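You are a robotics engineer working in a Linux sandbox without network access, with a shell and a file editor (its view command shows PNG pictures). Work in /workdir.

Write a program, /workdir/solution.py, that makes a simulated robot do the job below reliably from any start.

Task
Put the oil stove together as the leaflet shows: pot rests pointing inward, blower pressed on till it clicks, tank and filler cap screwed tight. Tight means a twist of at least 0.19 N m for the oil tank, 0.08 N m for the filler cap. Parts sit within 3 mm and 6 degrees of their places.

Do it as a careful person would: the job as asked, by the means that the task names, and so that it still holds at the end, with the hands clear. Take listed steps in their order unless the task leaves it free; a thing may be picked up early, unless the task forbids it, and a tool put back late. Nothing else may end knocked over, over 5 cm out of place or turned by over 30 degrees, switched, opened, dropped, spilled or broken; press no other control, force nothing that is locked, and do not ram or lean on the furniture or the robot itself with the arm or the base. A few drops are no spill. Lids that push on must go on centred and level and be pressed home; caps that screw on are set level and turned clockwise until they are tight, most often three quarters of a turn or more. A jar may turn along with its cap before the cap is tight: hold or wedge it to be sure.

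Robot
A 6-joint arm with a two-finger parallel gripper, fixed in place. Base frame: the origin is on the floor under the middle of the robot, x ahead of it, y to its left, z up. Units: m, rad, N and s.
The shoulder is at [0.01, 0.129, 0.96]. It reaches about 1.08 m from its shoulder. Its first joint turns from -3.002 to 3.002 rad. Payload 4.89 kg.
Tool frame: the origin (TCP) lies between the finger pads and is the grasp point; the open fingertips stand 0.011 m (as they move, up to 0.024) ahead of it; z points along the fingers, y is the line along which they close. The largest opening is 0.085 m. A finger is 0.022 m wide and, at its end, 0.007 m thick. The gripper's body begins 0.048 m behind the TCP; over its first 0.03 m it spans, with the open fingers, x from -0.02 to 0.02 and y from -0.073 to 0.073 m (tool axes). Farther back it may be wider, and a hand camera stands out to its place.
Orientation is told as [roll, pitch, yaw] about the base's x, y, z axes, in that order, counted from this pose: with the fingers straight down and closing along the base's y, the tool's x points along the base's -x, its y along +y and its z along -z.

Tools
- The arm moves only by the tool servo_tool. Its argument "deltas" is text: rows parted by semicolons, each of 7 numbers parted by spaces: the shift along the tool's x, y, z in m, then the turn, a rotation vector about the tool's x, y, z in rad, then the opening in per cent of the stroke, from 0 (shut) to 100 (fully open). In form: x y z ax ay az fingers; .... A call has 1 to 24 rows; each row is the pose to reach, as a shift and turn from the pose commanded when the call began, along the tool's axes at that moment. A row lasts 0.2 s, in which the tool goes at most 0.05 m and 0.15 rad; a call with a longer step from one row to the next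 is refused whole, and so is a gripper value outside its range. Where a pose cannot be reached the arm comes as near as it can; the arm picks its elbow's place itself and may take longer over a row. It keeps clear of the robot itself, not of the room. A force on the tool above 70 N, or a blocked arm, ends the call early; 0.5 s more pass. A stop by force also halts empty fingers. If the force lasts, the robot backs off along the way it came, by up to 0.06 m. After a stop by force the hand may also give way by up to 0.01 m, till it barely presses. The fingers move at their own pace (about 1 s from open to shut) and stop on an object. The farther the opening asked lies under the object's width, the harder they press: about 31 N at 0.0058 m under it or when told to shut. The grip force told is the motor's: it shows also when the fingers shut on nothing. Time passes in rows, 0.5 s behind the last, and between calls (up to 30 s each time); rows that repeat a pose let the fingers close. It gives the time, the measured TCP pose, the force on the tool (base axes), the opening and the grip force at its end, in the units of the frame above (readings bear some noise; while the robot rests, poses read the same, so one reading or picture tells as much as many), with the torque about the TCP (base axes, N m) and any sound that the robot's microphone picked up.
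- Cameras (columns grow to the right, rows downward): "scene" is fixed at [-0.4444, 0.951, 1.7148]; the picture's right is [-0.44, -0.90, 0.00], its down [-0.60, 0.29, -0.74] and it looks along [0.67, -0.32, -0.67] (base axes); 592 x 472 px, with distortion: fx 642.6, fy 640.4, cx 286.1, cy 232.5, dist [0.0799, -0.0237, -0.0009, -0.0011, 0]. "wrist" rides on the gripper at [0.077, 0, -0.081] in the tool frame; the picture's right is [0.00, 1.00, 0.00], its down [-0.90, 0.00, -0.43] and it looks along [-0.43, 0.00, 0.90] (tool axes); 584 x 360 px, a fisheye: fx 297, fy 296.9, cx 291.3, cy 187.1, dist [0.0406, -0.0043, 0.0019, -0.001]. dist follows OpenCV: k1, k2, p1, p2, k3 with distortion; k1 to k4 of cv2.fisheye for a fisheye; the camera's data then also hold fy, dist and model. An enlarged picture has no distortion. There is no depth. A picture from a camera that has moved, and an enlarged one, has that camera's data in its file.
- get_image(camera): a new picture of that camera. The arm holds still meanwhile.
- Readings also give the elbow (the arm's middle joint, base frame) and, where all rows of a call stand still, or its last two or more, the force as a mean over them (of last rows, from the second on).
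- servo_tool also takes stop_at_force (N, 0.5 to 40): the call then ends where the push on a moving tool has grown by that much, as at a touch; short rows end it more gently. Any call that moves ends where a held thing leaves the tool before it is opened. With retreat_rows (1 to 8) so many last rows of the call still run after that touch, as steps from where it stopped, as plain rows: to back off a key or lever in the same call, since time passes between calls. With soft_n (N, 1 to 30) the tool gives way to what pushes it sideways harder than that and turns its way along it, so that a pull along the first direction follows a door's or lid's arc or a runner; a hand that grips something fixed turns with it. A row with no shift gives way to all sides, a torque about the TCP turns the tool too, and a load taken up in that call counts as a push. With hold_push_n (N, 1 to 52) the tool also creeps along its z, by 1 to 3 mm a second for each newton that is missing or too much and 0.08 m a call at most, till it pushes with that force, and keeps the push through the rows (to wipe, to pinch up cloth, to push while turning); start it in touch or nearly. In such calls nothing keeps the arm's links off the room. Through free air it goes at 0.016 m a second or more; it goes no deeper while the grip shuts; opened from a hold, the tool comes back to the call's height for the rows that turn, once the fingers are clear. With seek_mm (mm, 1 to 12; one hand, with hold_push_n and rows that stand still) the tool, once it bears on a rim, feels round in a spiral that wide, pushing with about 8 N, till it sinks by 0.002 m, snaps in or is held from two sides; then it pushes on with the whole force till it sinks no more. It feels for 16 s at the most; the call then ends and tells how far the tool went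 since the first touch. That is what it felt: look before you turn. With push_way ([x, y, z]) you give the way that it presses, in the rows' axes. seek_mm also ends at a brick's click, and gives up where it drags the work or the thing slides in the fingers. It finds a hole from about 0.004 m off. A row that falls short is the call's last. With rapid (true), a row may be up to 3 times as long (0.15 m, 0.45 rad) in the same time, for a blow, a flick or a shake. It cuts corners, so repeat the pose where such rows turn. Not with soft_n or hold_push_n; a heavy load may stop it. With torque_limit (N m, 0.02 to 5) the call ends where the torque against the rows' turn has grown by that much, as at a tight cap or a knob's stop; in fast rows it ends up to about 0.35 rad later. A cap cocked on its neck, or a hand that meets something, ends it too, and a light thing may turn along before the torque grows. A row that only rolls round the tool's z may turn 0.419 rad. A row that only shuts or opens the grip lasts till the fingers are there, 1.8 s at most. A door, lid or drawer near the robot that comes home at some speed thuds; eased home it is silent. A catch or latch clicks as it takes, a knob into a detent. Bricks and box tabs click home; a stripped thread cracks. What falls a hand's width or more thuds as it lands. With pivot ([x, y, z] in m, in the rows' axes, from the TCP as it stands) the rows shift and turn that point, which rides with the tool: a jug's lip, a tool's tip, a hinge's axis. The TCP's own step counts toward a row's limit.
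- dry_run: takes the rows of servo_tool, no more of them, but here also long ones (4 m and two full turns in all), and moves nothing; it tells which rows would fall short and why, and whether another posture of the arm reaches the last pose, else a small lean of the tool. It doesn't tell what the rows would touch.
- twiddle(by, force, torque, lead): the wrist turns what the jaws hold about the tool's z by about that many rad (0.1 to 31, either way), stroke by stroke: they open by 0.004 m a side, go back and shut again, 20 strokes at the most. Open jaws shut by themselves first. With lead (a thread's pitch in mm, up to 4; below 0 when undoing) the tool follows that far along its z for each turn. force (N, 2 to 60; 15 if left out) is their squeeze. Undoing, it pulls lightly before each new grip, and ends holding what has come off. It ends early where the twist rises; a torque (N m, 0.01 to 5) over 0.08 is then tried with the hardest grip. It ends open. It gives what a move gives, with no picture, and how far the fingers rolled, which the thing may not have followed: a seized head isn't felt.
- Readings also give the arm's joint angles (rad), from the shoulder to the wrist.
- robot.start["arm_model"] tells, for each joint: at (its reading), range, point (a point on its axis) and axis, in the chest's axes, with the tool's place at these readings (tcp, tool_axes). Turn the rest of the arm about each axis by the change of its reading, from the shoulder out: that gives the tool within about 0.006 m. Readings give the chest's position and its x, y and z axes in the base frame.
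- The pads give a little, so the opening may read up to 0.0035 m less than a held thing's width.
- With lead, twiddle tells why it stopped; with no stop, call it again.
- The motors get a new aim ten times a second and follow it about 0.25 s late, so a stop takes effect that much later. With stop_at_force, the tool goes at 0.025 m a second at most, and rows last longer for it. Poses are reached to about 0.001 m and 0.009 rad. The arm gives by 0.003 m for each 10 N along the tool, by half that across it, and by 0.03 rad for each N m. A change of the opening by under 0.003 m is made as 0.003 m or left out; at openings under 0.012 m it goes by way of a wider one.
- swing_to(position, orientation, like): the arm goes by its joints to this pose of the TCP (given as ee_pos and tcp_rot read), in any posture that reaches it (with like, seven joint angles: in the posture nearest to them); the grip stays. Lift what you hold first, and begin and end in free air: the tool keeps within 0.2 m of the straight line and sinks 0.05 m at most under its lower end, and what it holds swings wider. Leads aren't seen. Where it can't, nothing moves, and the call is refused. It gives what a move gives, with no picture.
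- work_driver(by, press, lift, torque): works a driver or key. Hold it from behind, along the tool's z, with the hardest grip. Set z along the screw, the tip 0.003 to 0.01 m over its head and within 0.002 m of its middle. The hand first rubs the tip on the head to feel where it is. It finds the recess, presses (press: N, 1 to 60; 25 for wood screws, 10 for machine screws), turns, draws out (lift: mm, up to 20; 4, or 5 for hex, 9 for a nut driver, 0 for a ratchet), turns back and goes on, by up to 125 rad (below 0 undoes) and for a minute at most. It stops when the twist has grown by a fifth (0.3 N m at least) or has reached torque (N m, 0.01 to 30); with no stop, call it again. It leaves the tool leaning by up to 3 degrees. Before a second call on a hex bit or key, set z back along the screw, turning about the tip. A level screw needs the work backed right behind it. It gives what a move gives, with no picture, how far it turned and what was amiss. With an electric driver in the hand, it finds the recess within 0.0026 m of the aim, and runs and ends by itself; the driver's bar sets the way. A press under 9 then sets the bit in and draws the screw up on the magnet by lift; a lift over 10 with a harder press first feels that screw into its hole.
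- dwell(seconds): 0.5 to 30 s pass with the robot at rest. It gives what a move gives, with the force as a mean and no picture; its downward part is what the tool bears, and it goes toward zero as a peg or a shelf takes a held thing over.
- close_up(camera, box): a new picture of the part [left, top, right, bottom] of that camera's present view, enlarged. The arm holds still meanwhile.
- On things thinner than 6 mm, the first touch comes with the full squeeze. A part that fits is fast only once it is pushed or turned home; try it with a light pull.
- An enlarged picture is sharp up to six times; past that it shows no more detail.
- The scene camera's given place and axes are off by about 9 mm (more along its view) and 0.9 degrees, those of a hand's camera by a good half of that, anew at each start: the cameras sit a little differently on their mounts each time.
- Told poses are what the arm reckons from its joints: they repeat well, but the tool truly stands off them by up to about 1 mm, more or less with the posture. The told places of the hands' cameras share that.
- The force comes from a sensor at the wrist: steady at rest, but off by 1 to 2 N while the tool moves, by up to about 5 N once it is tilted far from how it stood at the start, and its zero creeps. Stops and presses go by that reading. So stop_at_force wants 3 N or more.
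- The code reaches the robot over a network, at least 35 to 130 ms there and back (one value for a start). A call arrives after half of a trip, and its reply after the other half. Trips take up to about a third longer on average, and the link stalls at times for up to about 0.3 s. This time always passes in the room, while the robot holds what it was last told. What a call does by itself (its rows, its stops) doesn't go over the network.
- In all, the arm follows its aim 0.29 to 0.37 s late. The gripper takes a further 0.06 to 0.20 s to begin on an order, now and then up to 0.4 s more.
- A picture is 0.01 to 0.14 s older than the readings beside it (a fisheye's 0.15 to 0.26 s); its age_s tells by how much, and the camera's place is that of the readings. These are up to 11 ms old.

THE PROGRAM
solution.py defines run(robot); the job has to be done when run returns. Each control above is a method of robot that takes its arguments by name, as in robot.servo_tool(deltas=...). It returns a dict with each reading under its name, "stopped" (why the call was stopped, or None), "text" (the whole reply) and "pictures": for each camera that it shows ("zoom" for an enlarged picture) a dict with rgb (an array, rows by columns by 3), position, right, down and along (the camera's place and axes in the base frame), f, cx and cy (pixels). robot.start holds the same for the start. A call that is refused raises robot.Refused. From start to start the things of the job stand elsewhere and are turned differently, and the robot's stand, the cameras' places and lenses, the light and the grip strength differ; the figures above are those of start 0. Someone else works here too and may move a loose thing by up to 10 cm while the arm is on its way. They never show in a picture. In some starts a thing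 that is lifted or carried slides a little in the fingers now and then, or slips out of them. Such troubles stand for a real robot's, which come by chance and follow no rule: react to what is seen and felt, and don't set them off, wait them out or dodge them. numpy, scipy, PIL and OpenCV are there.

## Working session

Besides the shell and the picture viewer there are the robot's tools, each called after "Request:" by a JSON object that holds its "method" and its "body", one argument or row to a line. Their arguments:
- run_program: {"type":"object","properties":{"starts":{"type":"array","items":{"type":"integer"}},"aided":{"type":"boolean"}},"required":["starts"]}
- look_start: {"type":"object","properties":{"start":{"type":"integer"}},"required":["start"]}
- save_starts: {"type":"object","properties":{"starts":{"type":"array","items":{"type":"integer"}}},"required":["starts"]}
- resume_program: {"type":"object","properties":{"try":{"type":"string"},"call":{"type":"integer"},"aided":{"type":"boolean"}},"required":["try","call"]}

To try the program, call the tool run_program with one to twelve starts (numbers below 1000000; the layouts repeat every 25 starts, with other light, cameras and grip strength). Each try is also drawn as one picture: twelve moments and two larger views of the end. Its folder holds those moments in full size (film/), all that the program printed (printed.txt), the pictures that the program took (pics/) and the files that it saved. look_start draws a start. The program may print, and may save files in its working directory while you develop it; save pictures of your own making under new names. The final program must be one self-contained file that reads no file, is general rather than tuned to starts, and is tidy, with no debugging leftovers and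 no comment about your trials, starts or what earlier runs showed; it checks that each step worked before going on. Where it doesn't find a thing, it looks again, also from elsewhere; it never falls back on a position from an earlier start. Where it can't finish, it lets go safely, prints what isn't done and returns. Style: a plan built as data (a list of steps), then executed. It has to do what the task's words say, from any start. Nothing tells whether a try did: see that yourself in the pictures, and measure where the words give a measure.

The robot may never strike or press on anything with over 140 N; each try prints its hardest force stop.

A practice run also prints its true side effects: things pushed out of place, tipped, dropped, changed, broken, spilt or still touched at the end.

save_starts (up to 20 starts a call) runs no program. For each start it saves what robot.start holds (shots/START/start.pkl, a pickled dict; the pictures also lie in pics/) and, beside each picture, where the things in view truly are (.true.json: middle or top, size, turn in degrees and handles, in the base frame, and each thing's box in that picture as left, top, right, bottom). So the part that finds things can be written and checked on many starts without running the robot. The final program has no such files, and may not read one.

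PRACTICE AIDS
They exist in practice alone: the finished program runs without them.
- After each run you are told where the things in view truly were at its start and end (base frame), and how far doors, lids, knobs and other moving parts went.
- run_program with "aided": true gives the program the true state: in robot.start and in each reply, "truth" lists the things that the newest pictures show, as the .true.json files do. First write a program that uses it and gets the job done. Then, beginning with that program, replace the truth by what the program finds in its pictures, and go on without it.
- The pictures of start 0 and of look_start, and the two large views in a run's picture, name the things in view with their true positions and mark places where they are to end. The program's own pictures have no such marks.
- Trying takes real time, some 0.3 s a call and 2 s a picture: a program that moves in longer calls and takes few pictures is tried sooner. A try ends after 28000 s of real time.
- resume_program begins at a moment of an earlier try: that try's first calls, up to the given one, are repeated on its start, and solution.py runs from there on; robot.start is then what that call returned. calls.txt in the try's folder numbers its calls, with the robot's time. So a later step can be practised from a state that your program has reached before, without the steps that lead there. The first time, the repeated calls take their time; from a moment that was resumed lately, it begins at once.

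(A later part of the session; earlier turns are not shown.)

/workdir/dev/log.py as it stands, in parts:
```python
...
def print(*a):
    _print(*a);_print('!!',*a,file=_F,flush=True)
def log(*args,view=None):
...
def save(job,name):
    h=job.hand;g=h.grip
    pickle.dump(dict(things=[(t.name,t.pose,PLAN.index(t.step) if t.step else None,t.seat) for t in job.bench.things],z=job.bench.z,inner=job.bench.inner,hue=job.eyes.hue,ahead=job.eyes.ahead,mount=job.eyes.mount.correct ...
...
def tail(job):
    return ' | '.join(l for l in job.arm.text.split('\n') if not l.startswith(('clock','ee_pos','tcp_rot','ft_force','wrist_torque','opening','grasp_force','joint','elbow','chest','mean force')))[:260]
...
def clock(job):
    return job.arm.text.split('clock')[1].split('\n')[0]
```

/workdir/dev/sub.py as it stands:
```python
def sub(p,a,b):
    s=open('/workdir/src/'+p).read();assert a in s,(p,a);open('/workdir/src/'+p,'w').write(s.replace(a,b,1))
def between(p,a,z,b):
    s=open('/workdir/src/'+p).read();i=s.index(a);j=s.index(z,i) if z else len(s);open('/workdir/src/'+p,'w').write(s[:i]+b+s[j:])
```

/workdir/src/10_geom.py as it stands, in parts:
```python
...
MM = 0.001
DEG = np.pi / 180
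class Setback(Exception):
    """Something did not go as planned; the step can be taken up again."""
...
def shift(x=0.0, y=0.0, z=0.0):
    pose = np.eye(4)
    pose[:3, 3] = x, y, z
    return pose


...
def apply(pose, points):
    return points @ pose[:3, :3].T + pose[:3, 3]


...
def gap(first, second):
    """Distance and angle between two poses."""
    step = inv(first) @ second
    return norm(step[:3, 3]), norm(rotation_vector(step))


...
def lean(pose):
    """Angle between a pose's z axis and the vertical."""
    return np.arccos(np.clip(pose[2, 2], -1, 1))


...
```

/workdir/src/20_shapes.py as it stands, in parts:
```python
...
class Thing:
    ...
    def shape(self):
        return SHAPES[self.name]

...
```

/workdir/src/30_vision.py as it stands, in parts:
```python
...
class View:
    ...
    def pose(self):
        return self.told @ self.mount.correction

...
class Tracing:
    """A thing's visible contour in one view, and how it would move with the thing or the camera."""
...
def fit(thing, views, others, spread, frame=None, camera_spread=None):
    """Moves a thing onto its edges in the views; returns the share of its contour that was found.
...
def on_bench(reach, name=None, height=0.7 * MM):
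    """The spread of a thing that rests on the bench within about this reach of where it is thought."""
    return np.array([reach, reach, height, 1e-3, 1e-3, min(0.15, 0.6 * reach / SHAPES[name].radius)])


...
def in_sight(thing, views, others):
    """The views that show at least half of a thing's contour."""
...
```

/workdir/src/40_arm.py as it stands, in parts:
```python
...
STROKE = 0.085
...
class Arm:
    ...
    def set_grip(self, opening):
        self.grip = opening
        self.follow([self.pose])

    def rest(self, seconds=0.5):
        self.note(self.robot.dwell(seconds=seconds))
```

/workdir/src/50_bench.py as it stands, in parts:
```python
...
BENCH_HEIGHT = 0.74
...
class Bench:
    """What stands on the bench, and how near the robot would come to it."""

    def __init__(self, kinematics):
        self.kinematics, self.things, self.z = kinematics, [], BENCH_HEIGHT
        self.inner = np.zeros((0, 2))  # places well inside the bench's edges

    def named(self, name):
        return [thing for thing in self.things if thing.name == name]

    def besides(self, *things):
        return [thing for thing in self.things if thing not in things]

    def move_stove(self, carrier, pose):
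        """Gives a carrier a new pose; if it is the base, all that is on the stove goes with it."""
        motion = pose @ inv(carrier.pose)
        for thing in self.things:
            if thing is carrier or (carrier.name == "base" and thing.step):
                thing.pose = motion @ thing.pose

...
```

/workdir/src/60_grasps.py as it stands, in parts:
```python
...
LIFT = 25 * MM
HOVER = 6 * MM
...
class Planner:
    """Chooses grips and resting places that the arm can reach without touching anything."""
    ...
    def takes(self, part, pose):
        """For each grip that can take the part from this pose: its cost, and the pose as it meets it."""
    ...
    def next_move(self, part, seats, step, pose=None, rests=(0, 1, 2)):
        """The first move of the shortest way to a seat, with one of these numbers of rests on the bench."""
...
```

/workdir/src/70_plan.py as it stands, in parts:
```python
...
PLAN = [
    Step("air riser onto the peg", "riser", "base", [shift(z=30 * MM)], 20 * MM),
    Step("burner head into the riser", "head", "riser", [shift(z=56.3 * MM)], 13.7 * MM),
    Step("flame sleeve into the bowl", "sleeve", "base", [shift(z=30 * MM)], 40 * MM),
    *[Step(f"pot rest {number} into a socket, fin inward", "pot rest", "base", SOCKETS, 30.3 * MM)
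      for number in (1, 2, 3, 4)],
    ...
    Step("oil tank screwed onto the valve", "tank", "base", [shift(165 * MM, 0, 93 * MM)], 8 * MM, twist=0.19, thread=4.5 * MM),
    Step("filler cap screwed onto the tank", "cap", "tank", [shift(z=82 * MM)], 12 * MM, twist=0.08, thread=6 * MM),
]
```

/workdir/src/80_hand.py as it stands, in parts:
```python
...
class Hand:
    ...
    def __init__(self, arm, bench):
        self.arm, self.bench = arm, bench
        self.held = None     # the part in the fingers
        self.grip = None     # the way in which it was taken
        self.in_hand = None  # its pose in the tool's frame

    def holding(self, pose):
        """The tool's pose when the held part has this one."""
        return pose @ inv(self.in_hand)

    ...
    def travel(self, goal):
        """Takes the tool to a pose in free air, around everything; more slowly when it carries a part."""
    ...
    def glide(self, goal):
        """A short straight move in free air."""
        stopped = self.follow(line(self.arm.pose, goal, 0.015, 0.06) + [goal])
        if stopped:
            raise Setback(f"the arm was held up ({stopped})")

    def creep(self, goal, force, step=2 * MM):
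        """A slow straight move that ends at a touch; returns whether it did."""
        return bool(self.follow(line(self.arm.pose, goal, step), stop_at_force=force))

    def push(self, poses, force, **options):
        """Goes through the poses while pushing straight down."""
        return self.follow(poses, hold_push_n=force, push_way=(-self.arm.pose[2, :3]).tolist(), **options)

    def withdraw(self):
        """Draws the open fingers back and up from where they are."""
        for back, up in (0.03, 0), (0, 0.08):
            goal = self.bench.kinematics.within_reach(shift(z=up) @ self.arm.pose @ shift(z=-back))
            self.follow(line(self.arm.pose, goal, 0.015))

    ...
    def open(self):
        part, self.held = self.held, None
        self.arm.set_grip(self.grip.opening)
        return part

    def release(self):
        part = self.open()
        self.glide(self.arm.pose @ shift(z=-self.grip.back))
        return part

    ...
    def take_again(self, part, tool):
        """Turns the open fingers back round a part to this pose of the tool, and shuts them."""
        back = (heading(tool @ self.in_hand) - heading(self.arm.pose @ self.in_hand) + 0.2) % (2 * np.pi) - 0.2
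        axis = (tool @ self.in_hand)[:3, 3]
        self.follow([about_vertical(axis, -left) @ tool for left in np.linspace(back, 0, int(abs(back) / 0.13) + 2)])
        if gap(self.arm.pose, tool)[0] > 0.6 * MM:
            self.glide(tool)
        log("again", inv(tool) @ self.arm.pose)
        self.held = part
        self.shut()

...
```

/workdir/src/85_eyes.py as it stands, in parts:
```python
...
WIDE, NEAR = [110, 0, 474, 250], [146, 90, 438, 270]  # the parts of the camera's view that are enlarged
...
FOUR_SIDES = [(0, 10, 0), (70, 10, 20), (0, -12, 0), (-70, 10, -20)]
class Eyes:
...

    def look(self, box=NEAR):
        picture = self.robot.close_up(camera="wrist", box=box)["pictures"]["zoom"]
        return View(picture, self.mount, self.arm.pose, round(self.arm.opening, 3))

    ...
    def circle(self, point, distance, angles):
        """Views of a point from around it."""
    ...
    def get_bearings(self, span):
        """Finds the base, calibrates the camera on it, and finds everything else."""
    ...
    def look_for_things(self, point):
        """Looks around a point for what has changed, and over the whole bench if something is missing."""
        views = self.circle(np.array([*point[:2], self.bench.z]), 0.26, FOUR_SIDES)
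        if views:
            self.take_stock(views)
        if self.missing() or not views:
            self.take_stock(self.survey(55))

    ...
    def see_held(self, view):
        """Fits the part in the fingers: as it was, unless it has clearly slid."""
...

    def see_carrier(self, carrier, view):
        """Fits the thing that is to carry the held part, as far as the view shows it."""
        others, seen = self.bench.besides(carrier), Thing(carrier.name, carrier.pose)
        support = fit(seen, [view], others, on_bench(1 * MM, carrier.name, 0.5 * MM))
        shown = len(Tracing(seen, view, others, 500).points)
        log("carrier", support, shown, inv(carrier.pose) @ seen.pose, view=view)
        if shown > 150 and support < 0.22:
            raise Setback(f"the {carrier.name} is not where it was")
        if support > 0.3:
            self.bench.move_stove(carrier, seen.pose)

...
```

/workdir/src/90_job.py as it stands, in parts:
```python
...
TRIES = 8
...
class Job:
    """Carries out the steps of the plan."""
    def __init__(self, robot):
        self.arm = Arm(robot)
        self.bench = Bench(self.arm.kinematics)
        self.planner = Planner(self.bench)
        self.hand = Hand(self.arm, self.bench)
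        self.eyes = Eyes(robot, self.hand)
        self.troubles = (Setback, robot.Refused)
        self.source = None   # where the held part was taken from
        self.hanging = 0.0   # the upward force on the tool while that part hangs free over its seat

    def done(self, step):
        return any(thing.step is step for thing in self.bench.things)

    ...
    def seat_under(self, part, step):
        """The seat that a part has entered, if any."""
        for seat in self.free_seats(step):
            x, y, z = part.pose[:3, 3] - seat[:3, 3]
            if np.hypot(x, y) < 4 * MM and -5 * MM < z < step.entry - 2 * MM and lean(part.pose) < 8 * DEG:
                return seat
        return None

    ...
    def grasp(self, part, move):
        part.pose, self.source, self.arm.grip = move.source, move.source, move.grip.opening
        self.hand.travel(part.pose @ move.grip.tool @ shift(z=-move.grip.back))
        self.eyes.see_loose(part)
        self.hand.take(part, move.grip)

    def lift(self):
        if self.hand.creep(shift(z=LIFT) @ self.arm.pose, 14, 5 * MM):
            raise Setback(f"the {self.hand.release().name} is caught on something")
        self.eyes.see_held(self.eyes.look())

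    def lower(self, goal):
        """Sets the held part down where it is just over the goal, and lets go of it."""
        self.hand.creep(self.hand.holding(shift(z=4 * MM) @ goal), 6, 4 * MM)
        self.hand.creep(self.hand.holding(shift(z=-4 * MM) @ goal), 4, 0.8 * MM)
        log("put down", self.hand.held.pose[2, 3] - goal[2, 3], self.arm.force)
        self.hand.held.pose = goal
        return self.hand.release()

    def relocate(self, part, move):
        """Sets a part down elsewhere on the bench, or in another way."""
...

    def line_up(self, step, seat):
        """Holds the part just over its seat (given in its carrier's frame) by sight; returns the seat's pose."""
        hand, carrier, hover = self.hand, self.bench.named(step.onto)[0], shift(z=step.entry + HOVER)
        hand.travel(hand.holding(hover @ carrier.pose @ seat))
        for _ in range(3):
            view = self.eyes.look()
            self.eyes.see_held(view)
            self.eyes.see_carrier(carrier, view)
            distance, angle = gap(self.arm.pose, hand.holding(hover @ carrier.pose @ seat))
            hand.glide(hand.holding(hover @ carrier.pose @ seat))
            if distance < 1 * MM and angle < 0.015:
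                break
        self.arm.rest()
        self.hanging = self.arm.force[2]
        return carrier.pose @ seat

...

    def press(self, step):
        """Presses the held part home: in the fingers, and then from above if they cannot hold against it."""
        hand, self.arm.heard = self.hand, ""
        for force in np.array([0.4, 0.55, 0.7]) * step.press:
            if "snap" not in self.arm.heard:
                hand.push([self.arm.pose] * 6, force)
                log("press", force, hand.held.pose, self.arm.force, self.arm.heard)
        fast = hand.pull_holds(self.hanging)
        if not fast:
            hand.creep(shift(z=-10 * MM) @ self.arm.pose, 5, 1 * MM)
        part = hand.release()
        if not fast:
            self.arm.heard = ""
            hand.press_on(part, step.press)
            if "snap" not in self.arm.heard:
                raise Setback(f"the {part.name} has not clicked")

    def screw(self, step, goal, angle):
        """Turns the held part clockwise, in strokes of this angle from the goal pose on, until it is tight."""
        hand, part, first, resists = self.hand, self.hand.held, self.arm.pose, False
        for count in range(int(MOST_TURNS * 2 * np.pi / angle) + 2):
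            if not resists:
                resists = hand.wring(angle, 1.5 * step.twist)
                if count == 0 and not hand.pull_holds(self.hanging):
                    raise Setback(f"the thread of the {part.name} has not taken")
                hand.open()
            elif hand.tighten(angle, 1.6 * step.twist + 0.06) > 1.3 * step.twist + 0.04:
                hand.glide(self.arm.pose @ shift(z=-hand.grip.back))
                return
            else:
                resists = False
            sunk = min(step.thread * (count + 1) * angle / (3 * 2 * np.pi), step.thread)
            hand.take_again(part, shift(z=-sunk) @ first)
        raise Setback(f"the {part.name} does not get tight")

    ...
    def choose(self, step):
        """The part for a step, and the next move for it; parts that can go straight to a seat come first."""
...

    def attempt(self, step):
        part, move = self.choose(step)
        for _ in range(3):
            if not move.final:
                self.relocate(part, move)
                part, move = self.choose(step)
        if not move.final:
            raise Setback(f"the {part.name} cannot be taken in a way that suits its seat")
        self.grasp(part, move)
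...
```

```bash
cd /workdir && PYTHONPATH=dev python - <<'EOF'
from sub import *
sub('85_eyes.py','''    def look(self, box=NEAR):
''','''    def look(self, box=NEAR):
        self.arm.rest()
''')
between('85_eyes.py','    def see_carrier(',None,'''    def see_carrier(self, carrier, views, reach):
        """Fits a thing that carries a part, as far as the views show it; returns False if it is not there."""
        others, seen = self.bench.besides(carrier), Thing(carrier.name, carrier.pose)
        support = fit(seen, views, others, on_bench(reach, carrier.name, 0.5 * MM))
        shown = len(Tracing(seen, views[0], others, 500).points)
        log("carrier", support, shown, inv(carrier.pose) @ seen.pose, view=views[0])
        if support > 0.45:
            self.bench.move_stove(carrier, seen.pose)
        return support > 0.25 or shown < 100

    def see_seated(self, part, carrier, seat, views):
        """Fits a part that should be on this seat of its carrier; returns whether it is."""
        if not views:
            return False
        self.see_carrier(carrier, views, 2 * MM)
        seat, others, rated = carrier.pose @ seat, self.bench.besides(part), []
        for reach, doubt in (0.7 * MM, 0), (4 * MM, 0.08):
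            seen = Thing(part.name, seat)
            support = fit(seen, views, others, [reach] * 3 + [12 * reach] * 3)
            rated.append((support - doubt, support, seen.pose))
        _, support, part.pose = max(rated, key=lambda entry: entry[0])
        log("seated", part.name, np.array([r[1] for r in rated]), inv(seat) @ part.pose, view=views[0])
        off = norm(part.centre - apply(seat, part.shape.centre))
        return support > 0.4 and off < 2.8 * MM and lean(part.pose) < 5 * DEG
''')
sub('70_plan.py','[shift(z=82 * MM)], 12 * MM, twist=0.08, thread=6 * MM)','[shift(z=83.5 * MM)], 10 * MM, twist=0.08, thread=4.5 * MM)')
sub('90_job.py','''            self.eyes.see_carrier(carrier, view)
''','''            if not self.eyes.see_carrier(carrier, [view], 1 * MM):
                raise Setback(f"the {carrier.name} is not where it was")
''')
between('90_job.py','    def line_up(','    def press(','''    def line_up(self, step, carrier, seat):
        """Holds the part just over a seat of its carrier, by sight."""
        hand, hover = self.hand, shift(z=step.entry + HOVER)
        hand.travel(hand.holding(hover @ carrier.pose @ seat))
        for _ in range(3):
            view = self.eyes.look()
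            self.eyes.see_held(view)
            if not self.eyes.see_carrier(carrier, [view], 1 * MM):
                raise Setback(f"the {carrier.name} is not where it was")
            distance, angle = gap(self.arm.pose, hand.holding(hover @ carrier.pose @ seat))
            if distance < 1.5 * MM and angle < 0.02:
                break
            hand.glide(hand.holding(hover @ carrier.pose @ seat))
        self.hanging = self.arm.force[2]
        hand.home_in(hand.holding(shift(z=step.entry + 2.5 * MM) @ carrier.pose @ seat))

    def insert(self, step, goal):
        """Lowers the held part onto its seat, feeling round for it if need be; returns whether it went in."""
        hand = self.hand
        deep_enough = goal[2, 3] + min(step.thread + 5 * MM, (step.thread + step.entry) / 2)
        hand.creep(hand.holding(shift(z=-4 * MM) @ goal), 6, 1.5 * MM)
        log("inserted", inv(goal) @ hand.held.pose, self.arm.force)
        for rows, options in (6, {}), (2, {"seek_mm": 3}):
            if hand.held.pose[2, 3] > deep_enough:
                hand.push([self.arm.pose] * rows, 11, **options)
                log("pushed", inv(goal) @ hand.held.pose, self.arm.force, tail(self))
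        return hand.held.pose[2, 3] < deep_enough + 0.5 * MM

''')
sub('90_job.py','''def screw(self, step, goal, angle):
        """Turns the held part clockwise, in strokes of this angle from the goal pose on, until it is tight."""''','''def screw(self, step, angle):
        """Turns the held part clockwise, in strokes of this angle, until it is tight."""''')
sub('80_hand.py','''    def creep(''','''    def home_in(self, goal):
        """Takes out the arm's play: glides to the goal until the tool is measured to be there."""
        for _ in range(3):
            if gap(self.arm.pose, goal)[0] > 0.35 * MM:
                self.glide(goal)

    def creep(''')
sub('80_hand.py','''        if gap(self.arm.pose, tool)[0] > 0.6 * MM:
            self.glide(tool)
''','''        self.home_in(tool)
''')
between('90_job.py','    def attempt(',None,'''    def fetch_early(self):
        """Brings in the parts that the growing stove would put out of the arm's reach."""
        for step in [step for step in PLAN if step in self.unchecked]:
            stove, seat = stove_before(step, self.bench.named("base")[0])
            later = Bench(self.bench.kinematics, self.bench.z, stove + self.bench.named("leaflet"))
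            remote = [part for part in self.bench.named(step.part)
                      if not part.step and not Planner(later).takes(part, part.pose)]
            for part in remote:
                log("remote", part.name)
                if move := self.planner.next_move(part, [seat], step, rests=(1, 2)):
                    self.relocate(part, move)
            if not remote:
                self.unchecked.remove(step)

    def attempt(self, step):
        self.fetch_early()
        part, move = self.choose(step)
        for _ in range(3):
            if not move.final:
                self.relocate(part, move)
                part, move = self.choose(step)
        if not move.final:
            raise Setback(f"the {part.name} cannot be taken in a way that suits its seat")
        carrier = self.bench.named(step.onto)[0]
        seat = inv(carrier.pose) @ move.goal
        self.grasp(part, move)
        if self.seat_under(part, step) is None:
            self.lift()
            self.bring_to_seat(step, carrier, seat)
        elif not step.twist:
            self.insert(step, move.goal)
        if step.press:
            self.press(step)
        elif step.twist:
            self.screw(step, move.stroke)
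        else:
            self.hand.release()
        if not (self.eyes.see_seated(part, carrier, seat, [self.eyes.look()])
                or self.eyes.see_seated(part, carrier, seat, self.eyes.circle(part.centre, 0.16, FOUR_SIDES))):
            raise Setback(f"the {part.name} does not sit right")
        part.step, part.seat = step, seat

    def let_go(self, step):
        """Leaves a held part on its seat or where it came from, and draws the hand back."""
        hand = self.hand
        if hand.held and self.seat_under(hand.held, step) is not None:
            hand.release()
        elif hand.held:
            hand.travel(hand.holding(shift(z=LIFT) @ self.source))
            self.lower(self.source)
        hand.withdraw()
        self.arm.set_grip(STROKE)

    def persist(self, title, action, remedy):
        """Tries an action until it works, with the remedy after each setback; returns whether it did."""
        for number in range(TRIES):
            try:
                if number:
                    remedy()
                action(number)
                return True
            except self.troubles as trouble:
                print(f"{title}: {trouble}")
        return False

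    def begin(self):
        return self.persist("first look", lambda number: self.eyes.get_bearings(55 if number else 40),
                            self.hand.withdraw)

    def do(self, step):
        def recover():
            point = self.arm.pose[:3, 3]
            self.let_go(step)
            self.eyes.look_for_things(point)

        log("==", step.title, clock(self)); save(self, "state%d.pkl" % PLAN.index(step))
        self.step = step
        return self.done(step) or self.persist(step.title, lambda number: self.attempt(step), recover)

    def inspect(self):
        """Looks the stove over from all sides; parts that are seen to be out of place count as not done."""
        def look_over(number):
            views = self.eyes.circle(self.bench.named("base")[0].centre + [0, 0, 0.05], 0.22, FOUR_SIDES)
            for part in [thing for thing in self.bench.things if thing.step]:
                showing = in_sight(part, views, self.bench.besides(part))
                carrier = self.bench.named(part.step.onto)[0]
                if showing and not self.eyes.see_seated(part, carrier, part.seat, showing):
                    print(f"last look: the {part.name} does not sit right")
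                    part.step = None

        log("== inspect", clock(self))
        self.persist("last look", look_over, self.hand.withdraw)
        return all(self.done(step) for step in PLAN)

    def finish(self):
        """Leaves the hand empty and clear of everything."""
        def set_down_here():
            if self.hand.held:
                self.hand.creep(shift(z=self.bench.z - self.arm.pose[2, 3]) @ self.arm.pose, 5, 4 * MM)
                self.hand.open()

        self.persist("letting go", lambda number: self.let_go(self.step), set_down_here)


def run(robot):
    job = Job(robot); JOB[0] = job
    if job.begin():
        for _ in range(2):
            if not all(job.do(step) for step in PLAN) or job.inspect():
                break
    job.finish()
    left = [step.title for step in PLAN if not job.done(step)]
    print("Not done: " + "; ".join(left) if left else "The stove is put together.")
''')
sub('90_job.py','''    def press(''','''    def bring_to_seat(self, step, carrier, seat):
        for _ in range(3):
            self.line_up(step, carrier, seat)
            if self.insert(step, carrier.pose @ seat):
                return
            self.hand.glide(self.hand.holding(shift(z=step.entry + HOVER) @ carrier.pose @ seat))
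        raise Setback(f"the {step.part} does not go onto its seat")

    def press(''')
sub('90_job.py','''        self.source = None ''','''        self.step = PLAN[0]
        self.unchecked = set({step.part: step for step in PLAN}.values())  # for being out of reach when they come
        self.source = None ''')
sub('50_bench.py','''    def __init__(self, kinematics):
        self.kinematics, self.things, self.z = kinematics, [], BENCH_HEIGHT''','''    def __init__(self, kinematics, z=BENCH_HEIGHT, things=()):
        self.kinematics, self.z, self.things = kinematics, z, list(things)''')
s=open('src/70_plan.py').read()
open('src/70_plan.py','w').write(s+'''

def stove_before(step, base):
    """The things that make up the stove when a step comes, and a seat for that step's part."""
    stove = [base]
    for earlier in PLAN[:PLAN.index(step) + 1]:
        carrier = next(thing for thing in stove if thing.name == earlier.onto)
        number = sum(thing.name == earlier.part for thing in stove)
        stove.append(Thing(earlier.part, carrier.pose @ earlier.seats[number]))
    return stove[:-1], stove[-1].pose
''')
EOF
./mk.sh dev/log.py; cat > dev/sum.sh <<'EOF'
#!/bin/bash
# brief summary of the logs of a run
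for d in "$@"; do echo "$d: $(grep -c . $d/log.txt) lines; $(grep -e '^pushed' -e '^remote' -e '^lost' -e '^gone' $d/log.txt | cut -c1-70 | tr '\n' ';')"; grep '^!!' $d/log.txt | uniq -c | cut -c1-150; done
EOF
chmod +x dev/sum.sh
```

```text
(no output)
```

Request:
{"method": "run_program", "body": {
  "starts": [27,37,43,44]
}}

```text
start 27: the program ran to its end; ended at 1045 s after 506 calls; force stops 0; side effects: none; picture: runs/024_start27/film.png
truly, at the start (base frame, m): stove base middle [0.513, 0.554, 0.791], turned 53.0 degrees; air riser middle [0.177, 0.609, 0.775], turned -15.0 degrees; brass burner head middle [0.385, 0.688, 0.753], turned 32.0 degrees; flame sleeve middle [0.433, 0.807, 0.794], turned 171.0 degrees; pot rest middle [0.77, 0.527, 0.795], turned -74.0 degrees; pot rest middle [0.547, 0.258, 0.795], turned -82.0 degrees; pot rest middle [0.634, 0.378, 0.795], turned 39.0 degrees; pot rest middle [0.883, 0.43, 0.795], turned -49.0 degrees; battery blower middle [0.255, 0.692, 0.767], turned -62.0 degrees; oil tank middle [0.27, 0.916, 0.768], turned 74.0 degrees; filler cap middle [0.56, 0.343, 0.747], turned -20.0 degrees; pot rest block middle [0.747, 0.309, 0.758], turned 45.0 degrees
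truly, at the end (base frame, m): stove base middle [0.513, 0.554, 0.791], turned 52.0 degrees; air riser middle [0.513, 0.554, 0.807], turned -41.0 degrees; brass burner head middle [0.513, 0.553, 0.842], turned 7.0 degrees; flame sleeve middle [0.514, 0.554, 0.826], turned 145.0 degrees; pot rest middle [0.563, 0.516, 0.852], turned -38.0 degrees; pot rest middle [0.476, 0.504, 0.852], turned -128.0 degrees; pot rest middle [0.551, 0.604, 0.852], turned 52.0 degrees; pot rest middle [0.464, 0.592, 0.852], turned 143.0 degrees; battery blower middle [0.413, 0.423, 0.813], turned 76.0 degrees; oil tank middle [0.614, 0.685, 0.882], turned -95.0 degrees; filler cap middle [0.614, 0.685, 0.926], turned -98.0 degrees
blower pressed onto the spigot: the blower slipped out of the fingers
blower pressed onto the spigot: the blower slipped out of the fingers
last look: the cap does not sit right
last look: the cap does not sit right
Not done: filler cap screwed onto the tank

start 37: the program ran to its end; ended at 1373 s after 745 calls; force stops 0; side effects: none; picture: runs/024_start37/film.png
truly, at the start (base frame, m): stove base middle [0.72, -0.326, 0.791], turned -133.0 degrees; air riser middle [0.826, -0.032, 0.775], turned 147.0 degrees; brass burner head middle [0.674, -0.132, 0.753], turned 175.0 degrees; flame sleeve middle [0.904, -0.109, 0.794], turned -56.0 degrees; pot rest middle [0.52, -0.753, 0.795], turned 100.0 degrees; pot rest middle [0.34, -0.572, 0.795], turned 0.0 degrees; pot rest middle [0.363, -0.396, 0.795], turned -177.0 degrees; pot rest middle [0.587, -0.566, 0.795], turned 140.0 degrees; battery blower middle [0.869, 0.085, 0.767], turned -34.0 degrees; oil tank middle [1.104, -0.246, 0.768], turned 27.0 degrees; filler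 cap middle [0.489, -0.306, 0.747], turned -132.0 degrees
truly, at the end (base frame, m): stove base middle [0.719, -0.326, 0.791], turned -133.0 degrees; air riser middle [0.719, -0.327, 0.807], turned 118.0 degrees; brass burner head middle [0.719, -0.327, 0.842], turned 160.0 degrees; flame sleeve middle [0.719, -0.326, 0.826], turned -73.0 degrees; pot rest middle [0.762, -0.28, 0.852], turned 47.0 degrees; pot rest middle [0.765, -0.369, 0.852], turned -43.0 degrees; pot rest middle [0.674, -0.284, 0.852], turned 137.0 degrees; pot rest middle [0.677, -0.372, 0.852], turned -133.0 degrees; battery blower middle [0.832, -0.205, 0.813], turned 77.0 degrees; oil tank middle [0.607, -0.447, 0.882], turned -64.0 degrees; filler cap middle [0.607, -0.447, 0.927], turned 24.0 degrees
burner head into the riser: the head is not as it was
oil tank screwed onto the valve: the arm was held up on its way (None)
filler cap screwed onto the tank: the cap slipped out of the fingers
filler cap screwed onto the tank: the cap is not to be seen
filler cap screwed onto the tank: the cap is not to be seen
filler cap screwed onto the tank: the cap is not to be seen
filler cap screwed onto the tank: the cap is not to be seen
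filler cap screwed onto the tank: the cap is not to be seen
filler cap screwed onto the tank: the cap is not to be seen
filler cap screwed onto the tank: the cap is not to be seen
Not done: filler cap screwed onto the tank

start 43: the program ran to its end; ended at 839 s after 430 calls; force stops 0; side effects: none; picture: runs/024_start43/film.png
truly, at the start (base frame, m): stove base middle [0.658, 0.487, 0.791], turned 46.0 degrees; air riser middle [0.347, 0.861, 0.775], turned 77.0 degrees; brass burner head middle [0.378, 0.65, 0.753], turned 128.0 degrees; flame sleeve middle [0.563, 0.752, 0.794], turned -10.0 degrees; pot rest middle [0.783, 0.391, 0.795], turned -147.0 degrees; pot rest middle [0.673, 0.239, 0.795], turned 90.0 degrees; pot rest middle [0.904, 0.208, 0.795], turned -128.0 degrees; pot rest middle [0.808, 0.238, 0.795], turned -110.0 degrees; battery blower middle [0.237, 0.794, 0.767], turned 33.0 degrees; oil tank middle [0.408, 0.534, 0.768], turned -67.0 degrees; filler cap middle [0.708, 0.303, 0.747], turned 131.0 degrees
truly, at the end (base frame, m): stove base middle [0.658, 0.487, 0.791], turned 46.0 degrees; air riser middle [0.657, 0.488, 0.807], turned 32.0 degrees; brass burner head middle [0.657, 0.488, 0.842], turned 101.0 degrees; flame sleeve middle [0.658, 0.487, 0.826], turned -41.0 degrees; pot rest middle [0.613, 0.53, 0.852], turned 136.0 degrees; pot rest middle [0.701, 0.532, 0.852], turned 46.0 degrees; pot rest middle [0.702, 0.445, 0.852], turned -44.0 degrees; pot rest middle [0.614, 0.443, 0.852], turned -134.0 degrees; battery blower middle [0.543, 0.369, 0.813], turned -164.0 degrees; oil tank middle [0.772, 0.606, 0.882], turned -88.0 degrees; filler cap middle [0.772, 0.606, 0.926], turned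 36.0 degrees
The stove is put together.

start 44: the program ran to its end; ended at 1375 s after 759 calls; force stops 0; side effects: none; picture: runs/024_start44/film.png
truly, at the start (base frame, m): stove base middle [0.627, 0.452, 0.791], turned 45.0 degrees; air riser middle [0.351, 0.602, 0.775], turned 41.0 degrees; brass burner head middle [0.41, 0.477, 0.753], turned 107.0 degrees; flame sleeve middle [0.397, 0.726, 0.794], turned -19.0 degrees; pot rest middle [0.845, 0.375, 0.795], turned -88.0 degrees; pot rest middle [0.839, 0.071, 0.795], turned 160.0 degrees; pot rest middle [0.632, 0.215, 0.795], turned 176.0 degrees; pot rest middle [1.008, 0.298, 0.795], turned -12.0 degrees; battery blower middle [0.182, 0.609, 0.767], turned -21.0 degrees; oil tank middle [0.466, 0.556, 0.768], turned -40.0 degrees; filler cap middle [0.734, 0.286, 0.747], turned -92.0 degrees
truly, at the end (base frame, m): stove base middle [0.627, 0.452, 0.791], turned 45.0 degrees; air riser middle [0.627, 0.452, 0.807], turned 20.0 degrees; brass burner head middle [0.627, 0.452, 0.842], turned -178.0 degrees; flame sleeve middle [0.628, 0.452, 0.826], turned -51.0 degrees; pot rest middle [0.671, 0.496, 0.852], turned 46.0 degrees; pot rest middle [0.583, 0.495, 0.852], turned 135.0 degrees; pot rest middle [0.583, 0.407, 0.852], turned -135.0 degrees; pot rest middle [0.672, 0.408, 0.852], turned -45.0 degrees; battery blower middle [0.511, 0.335, 0.813], turned -153.0 degrees; oil tank middle [0.744, 0.569, 0.882], turned -76.0 degrees; filler cap middle [0.744, 0.569, 0.926], turned -170.0 degrees
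burner head into the riser: the head slipped out of the fingers
pot rest 3 into a socket, fin inward: the pot rest slipped out of the fingers
filler cap screwed onto the tank: the cap slipped out of the fingers
filler cap screwed onto the tank: the cap is not to be seen
filler cap screwed onto the tank: the cap is not to be seen
filler cap screwed onto the tank: the cap is not to be seen
filler cap screwed onto the tank: the cap is not as it was
filler cap screwed onto the tank: the cap is not to be seen
filler cap screwed onto the tank: the cap is not to be seen
filler cap screwed onto the tank: the cap is not to be seen
Not done: filler cap screwed onto the tank
```

```bash
cd /workdir; dev/sum.sh runs/024_*
```

```text
runs/024_start27: 286 lines; pushed <1.7 0.7 40.5 mm -0.0 -0.5 0.3 deg> [-0.54 -1.48 5.62] ;pushed <-2.0 -0.2 37.5 mm -0.6 -2.0 1.7 deg> [-1.07 -0.12 3.95] the to;lost <235.6 730.1 860.0 mm 47.9 80.7 -48.0 deg> stopped in row 5: the ;lost <325.6 636.1 843.3 mm 44.7 38.7 -1.7 deg> stopped in row 20: the ;
      2 !! blower pressed onto the spigot: the blower slipped out of the fingers
      2 !! last look: the cap does not sit right
      1 !! Not done: filler cap screwed onto the tank
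runs/024_start37: 214 lines; remote tank;lost <608.5 -448.9 926.9 mm 0.5 0.2 57.4 deg> stopped in row 9: the he;
      1 !! burner head into the riser: the head is not as it was
      1 !! oil tank screwed onto the valve: the arm was held up on its way (None)
      1 !! filler cap screwed onto the tank: the cap slipped out of the fingers
      7 !! filler cap screwed onto the tank: the cap is not to be seen
      1 !! Not done: filler cap screwed onto the tank
runs/024_start43: 240 lines; pushed <-0.1 0.3 6.0 mm 0.3 0.1 0.2 deg> [-0.14 -0.41 7.38] ;pushed <-3.8 -0.4 5.7 mm 0.2 3.5 1.8 deg> [1.81 -1.43 6.35] the tool w;pushed <-0.8 -0.1 15.0 mm 0.2 0.5 -0.1 deg> [-1.69 -3.08 0.03] ;pushed <3.1 -0.7 -0.1 mm -0.7 -3.3 0.2 deg> [-0.27 -2.32 4.7] the tool;
      1 !! The stove is put together.
runs/024_start44: 245 lines; lost <449.8 478.2 849.3 mm -0.3 0.2 39.5 deg> stopped in row 10: the h;lost <846.3 354.1 831.8 mm -0.2 -0.3 92.4 deg> stopped in row 5: the h;lost <743.9 568.1 925.6 mm -0.6 0.3 105.5 deg> stopped in row 1: the h;
      1 !! burner head into the riser: the head slipped out of the fingers
      1 !! pot rest 3 into a socket, fin inward: the pot rest slipped out of the fingers
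      1 !! filler cap screwed onto the tank: the cap slipped out of the fingers
      3 !! filler cap screwed onto the tank: the cap is not to be seen
      1 !! filler cap screwed onto the tank: the cap is not as it was
      3 !! filler cap screwed onto the tank: the cap is not to be seen
      1 !! Not done: filler cap screwed onto the tank
```

```bash
cd /workdir && cat > dev/show.sh <<'EOF'
#!/bin/bash
# show.sh dir pattern nlines
grep -m1 -A${3:-30} -e "$2" runs/$1/log.txt | cut -c1-${4:-170} | grep -v -e ^gripped -e ^confirm | awk '/^(snug|pull)/{printf "%s ",$2;next}1'
EOF
chmod +x dev/show.sh; dev/show.sh 024_start37 '== filler' 30 260; echo; dev/show.sh 024_start44 '== filler' 36 200
```

```text
== filler cap screwed onto the tank : 707.5
move True <489.2 -306.3 740.1 mm -0.0 0.0 -52.6 deg> <0.0 0.0 31.9 mm 0.0 180.0 0.0 deg> <607.6 -447.2 918.6 mm -0.1 0.2 107.4 deg>
loose 0.996 <-1.3 -0.6 1.4 mm 0.0 -0.0 -0.9 deg> #73
held [0.993 0.989 0.993 0.997] <-0.1 -0.1 -0.0 mm 0.0 -0.0 0.0 deg> #74
held [0.989 0.995 0.996 0.987] <0.0 -0.0 0.2 mm -0.0 0.0 0.0 deg> #75
carrier 0.9329 287 <0.1 0.0 -0.9 mm -0.0 0.0 -0.1 deg> #76
inserted <-0.8 0.0 6.6 mm 0.2 -0.0 -0.2 deg> [0.1 0.3 0.7]
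wring 5.498 <607.9 -447.6 921.8 mm -0.3 0.4 152.2 deg> [-0.1 0.7 3] [-0.12 0.04 0.01] 
0.02 -2.9 -5.8 again <0.2 0.1 -0.5 mm -0.3 0.5 0.2 deg>
lost <608.5 -448.9 926.9 mm 0.5 0.2 57.4 deg> stopped in row 9: the held thing left the tool; the commanded pose is now the measured one 0.0235 heard: snap
!! filler cap screwed onto the tank: the cap slipped out of the fingers
found cap
missing ['cap'] #77
found cap
missing ['cap'] #78
!! filler cap screwed onto the tank: the cap is not to be seen
found cap
missing ['cap'] #79
found cap
missing ['cap'] #80
!! filler cap screwed onto the tank: the cap is not to be seen
found cap
missing ['cap'] #81
found cap
missing ['cap'] #82

== filler cap screwed onto the tank : 743.8
move True <733.6 287.2 740.3 mm -0.0 -0.0 9.5 deg> <-3.5 0.0 31.6 mm 0.0 170.0 0.0 deg> <743.7 569.3 917.8 mm -0.2 0.0 105.1 deg>
loose 0.9949 <-0.8 -0.4 1.0 mm 0.0 -0.0 -0.7 deg> #74
held [0.985 0.987 0.979 0.979] <0.4 -0.2 0.2 mm 0.1 0.1 -0.0 deg> #75
held [0.954 0.937 0.939 0.931] <-0.0 -0.2 -0.2 mm 0.1 0.0 -0.0 deg> #76
carrier 0.947 326 <0.1 -0.1 -0.1 mm 0.0 -0.0 0.1 deg> #77
inserted <-0.9 0.4 5.6 mm 0.3 0.4 -0.1 deg> [1.2 -3.3 1.1]
wring 2.356 <742.9 569.4 922.4 mm 0.6 0.3 -29.4 deg> [-0.9 -1.6 3.5] [-0.08 0.1 0.05] 
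0.92 -1.07 -2.81 -4.45 -6.11 again <0.3 0.1 -0.1 mm -0.2 0.2 0.3 deg>
wring 2.356 <742.5 569.5 921.6 mm 0.9 0.6 -29.9 deg> [-2.3 1.2 3.6] [0.11 0.08 0.04] 
again <0.1 0.6 -0.6 mm -0.3 -0.2 0.1 deg>
wring 2.356 <742.8 569.5 921.8 mm 0.7 0.1 -29.9 deg> [0.7 1.6 2.7] [0.13 0.05 0.07] 
again <-0.2 -0.1 -0.1 mm 0.0 -0.1 0.2 deg>
wring 2.356 <742.9 569.2 920.4 mm 0.5 0.4 -25.5 deg> [-0.6 -1.2 0.9] [0.15 0.07 -0.12] stopped in row 20: the torque grew by the amount a
again <-0.2 0.6 -0.2 mm 0.0 0.0 -0.5 deg>
lost <743.9 568.1 925.6 mm -0.6 0.3 105.5 deg> stopped in row 1: the held thing left the tool; the commanded pose is now the measured one 0.0246 heard: snap
!! filler cap screwed onto the tank: the cap slipped out of the fingers
found cap
missing ['cap'] #78
found cap
missing ['cap'] #79
!! filler cap screwed onto the tank: the cap is not to be seen
found cap
missing ['cap'] #80
found cap
missing ['cap'] #81
!! filler cap screwed onto the tank: the cap is not to be seen
```

```bash
cd /workdir && dev/show.sh 024_start27 '== filler' 100 130 | grep -v -e '^carrier' | head -60
```

```text
== filler cap screwed onto the tank : 805.0
move True <559.0 343.1 739.9 mm -0.0 0.0 26.9 deg> <-3.2 0.0 28.1 mm 0.0 170.0 0.0 deg> <613.1 685.5 917.6 mm 0.2 0.1 127.5 deg>
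loose 0.9098 <-1.1 -0.2 1.1 mm 0.0 -0.0 -1.6 deg> #78
held [0.973 0.976 0.973 0.977] <0.1 0.4 0.6 mm -0.1 0.0 0.0 deg> #79
held [0.966 0.969 0.97 0.979] <-0.3 -0.0 0.1 mm -0.0 -0.0 0.0 deg> #80
inserted <-1.0 0.0 6.3 mm 0.0 -0.2 -0.0 deg> [-0.2 -0.6 1.3]
wring 2.88 <612.8 685.8 922.3 mm -0.3 -0.4 -37.6 deg> [-0.5 1.9 3.5] [0.08 0.01 0.03] 
0.16 -2.67 -5.59 again <0.1 -0.1 0.0 mm -0.4 -0.2 -0.2 deg>
wring 2.88 <613.2 685.7 921.8 mm 0.6 -1.1 -37.6 deg> [1.5 1.8 4] [0.05 -0.02 0.05] 
again <-0.1 0.6 0.0 mm -0.0 -0.2 -0.1 deg>
wring 2.88 <612.7 685.8 920.4 mm 0.7 -0.6 -37.7 deg> [0.6 5.3 2.8] [-0.01 0.03 0.07] 
again <0.2 -0.3 -0.3 mm 0.1 -0.1 0.1 deg>
wring 2.88 <613.2 684.4 921.8 mm 0.3 -0.3 96.3 deg> [-0.9 -0.5 2.5] [0 0.04 -0.1] stopped in row 7: the torque grew by the amount 
again <-0.1 0.2 -0.1 mm 0.3 0.0 0.1 deg>
0.1004 0.05361 0.09041 0.09972 0.07962 0.1098 0.2616 twist 0.2931 heard: snap
seated cap [0.885 0.899] <-1.2 0.5 1.8 mm -0.1 -0.3 0.0 deg> #83
== inspect : 925.3
seated sleeve [0.746 0.76] <0.2 -0.7 -0.2 mm -0.0 0.1 -0.0 deg> #85
seated tank [0.92 0.906] <-0.5 -0.3 -0.4 mm -0.2 0.4 0.1 deg> #87
seated head [0.654 0.674] <0.4 -0.2 -1.5 mm -0.8 0.5 -0.0 deg> #89
seated pot rest [0.825 0.826] <-0.1 0.3 -0.2 mm 0.4 -0.1 -0.4 deg> #91
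seated pot rest [0.798 0.796] <0.2 -0.2 0.1 mm 0.2 -0.1 0.4 deg> #93
seated pot rest [0.773 0.766] <-0.1 0.3 0.1 mm 0.0 0.0 -0.2 deg> #95
seated pot rest [0.827 0.825] <0.1 0.0 -0.2 mm -0.3 -0.3 -0.2 deg> #97
seated cap [0.803 0.942] <0.1 -0.9 -0.9 mm -5.6 -0.8 -6.6 deg> #99
!! last look: the cap does not sit right
seated blower [0.677 0.675] <-0.4 -0.1 -0.7 mm 0.0 0.2 0.1 deg> #101
== air riser onto the peg : 946.5
== burner head into the riser : 946.5
== flame sleeve into the bowl : 946.5
== pot rest 1 into a socket, fin inward : 946.5
== pot rest 2 into a socket, fin inward : 946.5
== pot rest 3 into a socket, fin inward : 946.5
== pot rest 4 into a socket, fin inward : 946.5
== blower pressed onto the spigot : 946.5
== oil tank screwed onto the valve : 946.5
== filler cap screwed onto the tank : 946.5
move True <612.6 685.4 916.9 mm 0.4 0.3 -158.9 deg> <0.0 0.0 25.4 mm 0.0 180.0 0.0 deg> <612.6 685.4 917.7 mm 0.4 0.3 -158.9 deg>
loose 0.8772 <-1.5 -0.2 2.4 mm -0.0 -0.0 -0.3 deg> #102
wring 5.498 <614.7 685.9 919.6 mm 0.7 0.4 -161.0 deg> [0.2 -0.2 2.1] [0.07 -0.02 -0.13] stopped in row 2: the torque grew by the a
-1.96 -5.13 again <-0.0 0.1 -0.4 mm -0.2 -0.2 0.1 deg>
0.1499 0.1799 0.1199 0.3601 twist 0.2901 heard: snap
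seated cap [0.811 0.907] <-1.5 0.1 2.4 mm -0.0 -1.2 0.1 deg> #104
seated cap [0.893 0.854] <0.1 0.1 0.5 mm -0.1 -0.0 0.0 deg> #106
== inspect : 1014.4
seated sleeve [0.759 0.756] <0.3 -0.7 -0.4 mm -0.0 -0.1 -0.0 deg> #108
seated tank [0.922 0.907] <-0.5 -0.2 0.0 mm -0.3 0.4 0.1 deg> #110
seated head [0.668 0.698] <0.2 -0.3 -1.5 mm -0.8 0.9 -0.1 deg> #112
seated pot rest [0.826 0.825] <-0.1 0.1 -0.2 mm 0.4 -0.2 -0.3 deg> #114
seated pot rest [0.794 0.8] <0.2 -0.2 0.2 mm 0.2 -0.1 0.4 deg> #116
seated pot rest [0.758 0.757] <-0.1 0.3 0.1 mm -0.1 0.0 -0.3 deg> #118
seated pot rest [0.81 0.818] <-0.0 -0.0 -0.4 mm -0.2 -0.3 -0.3 deg> #120
seated cap [0.829 0.924] <-0.6 -0.6 -0.8 mm -3.6 3.9 7.0 deg> #122
!! last look: the cap does not sit right
```

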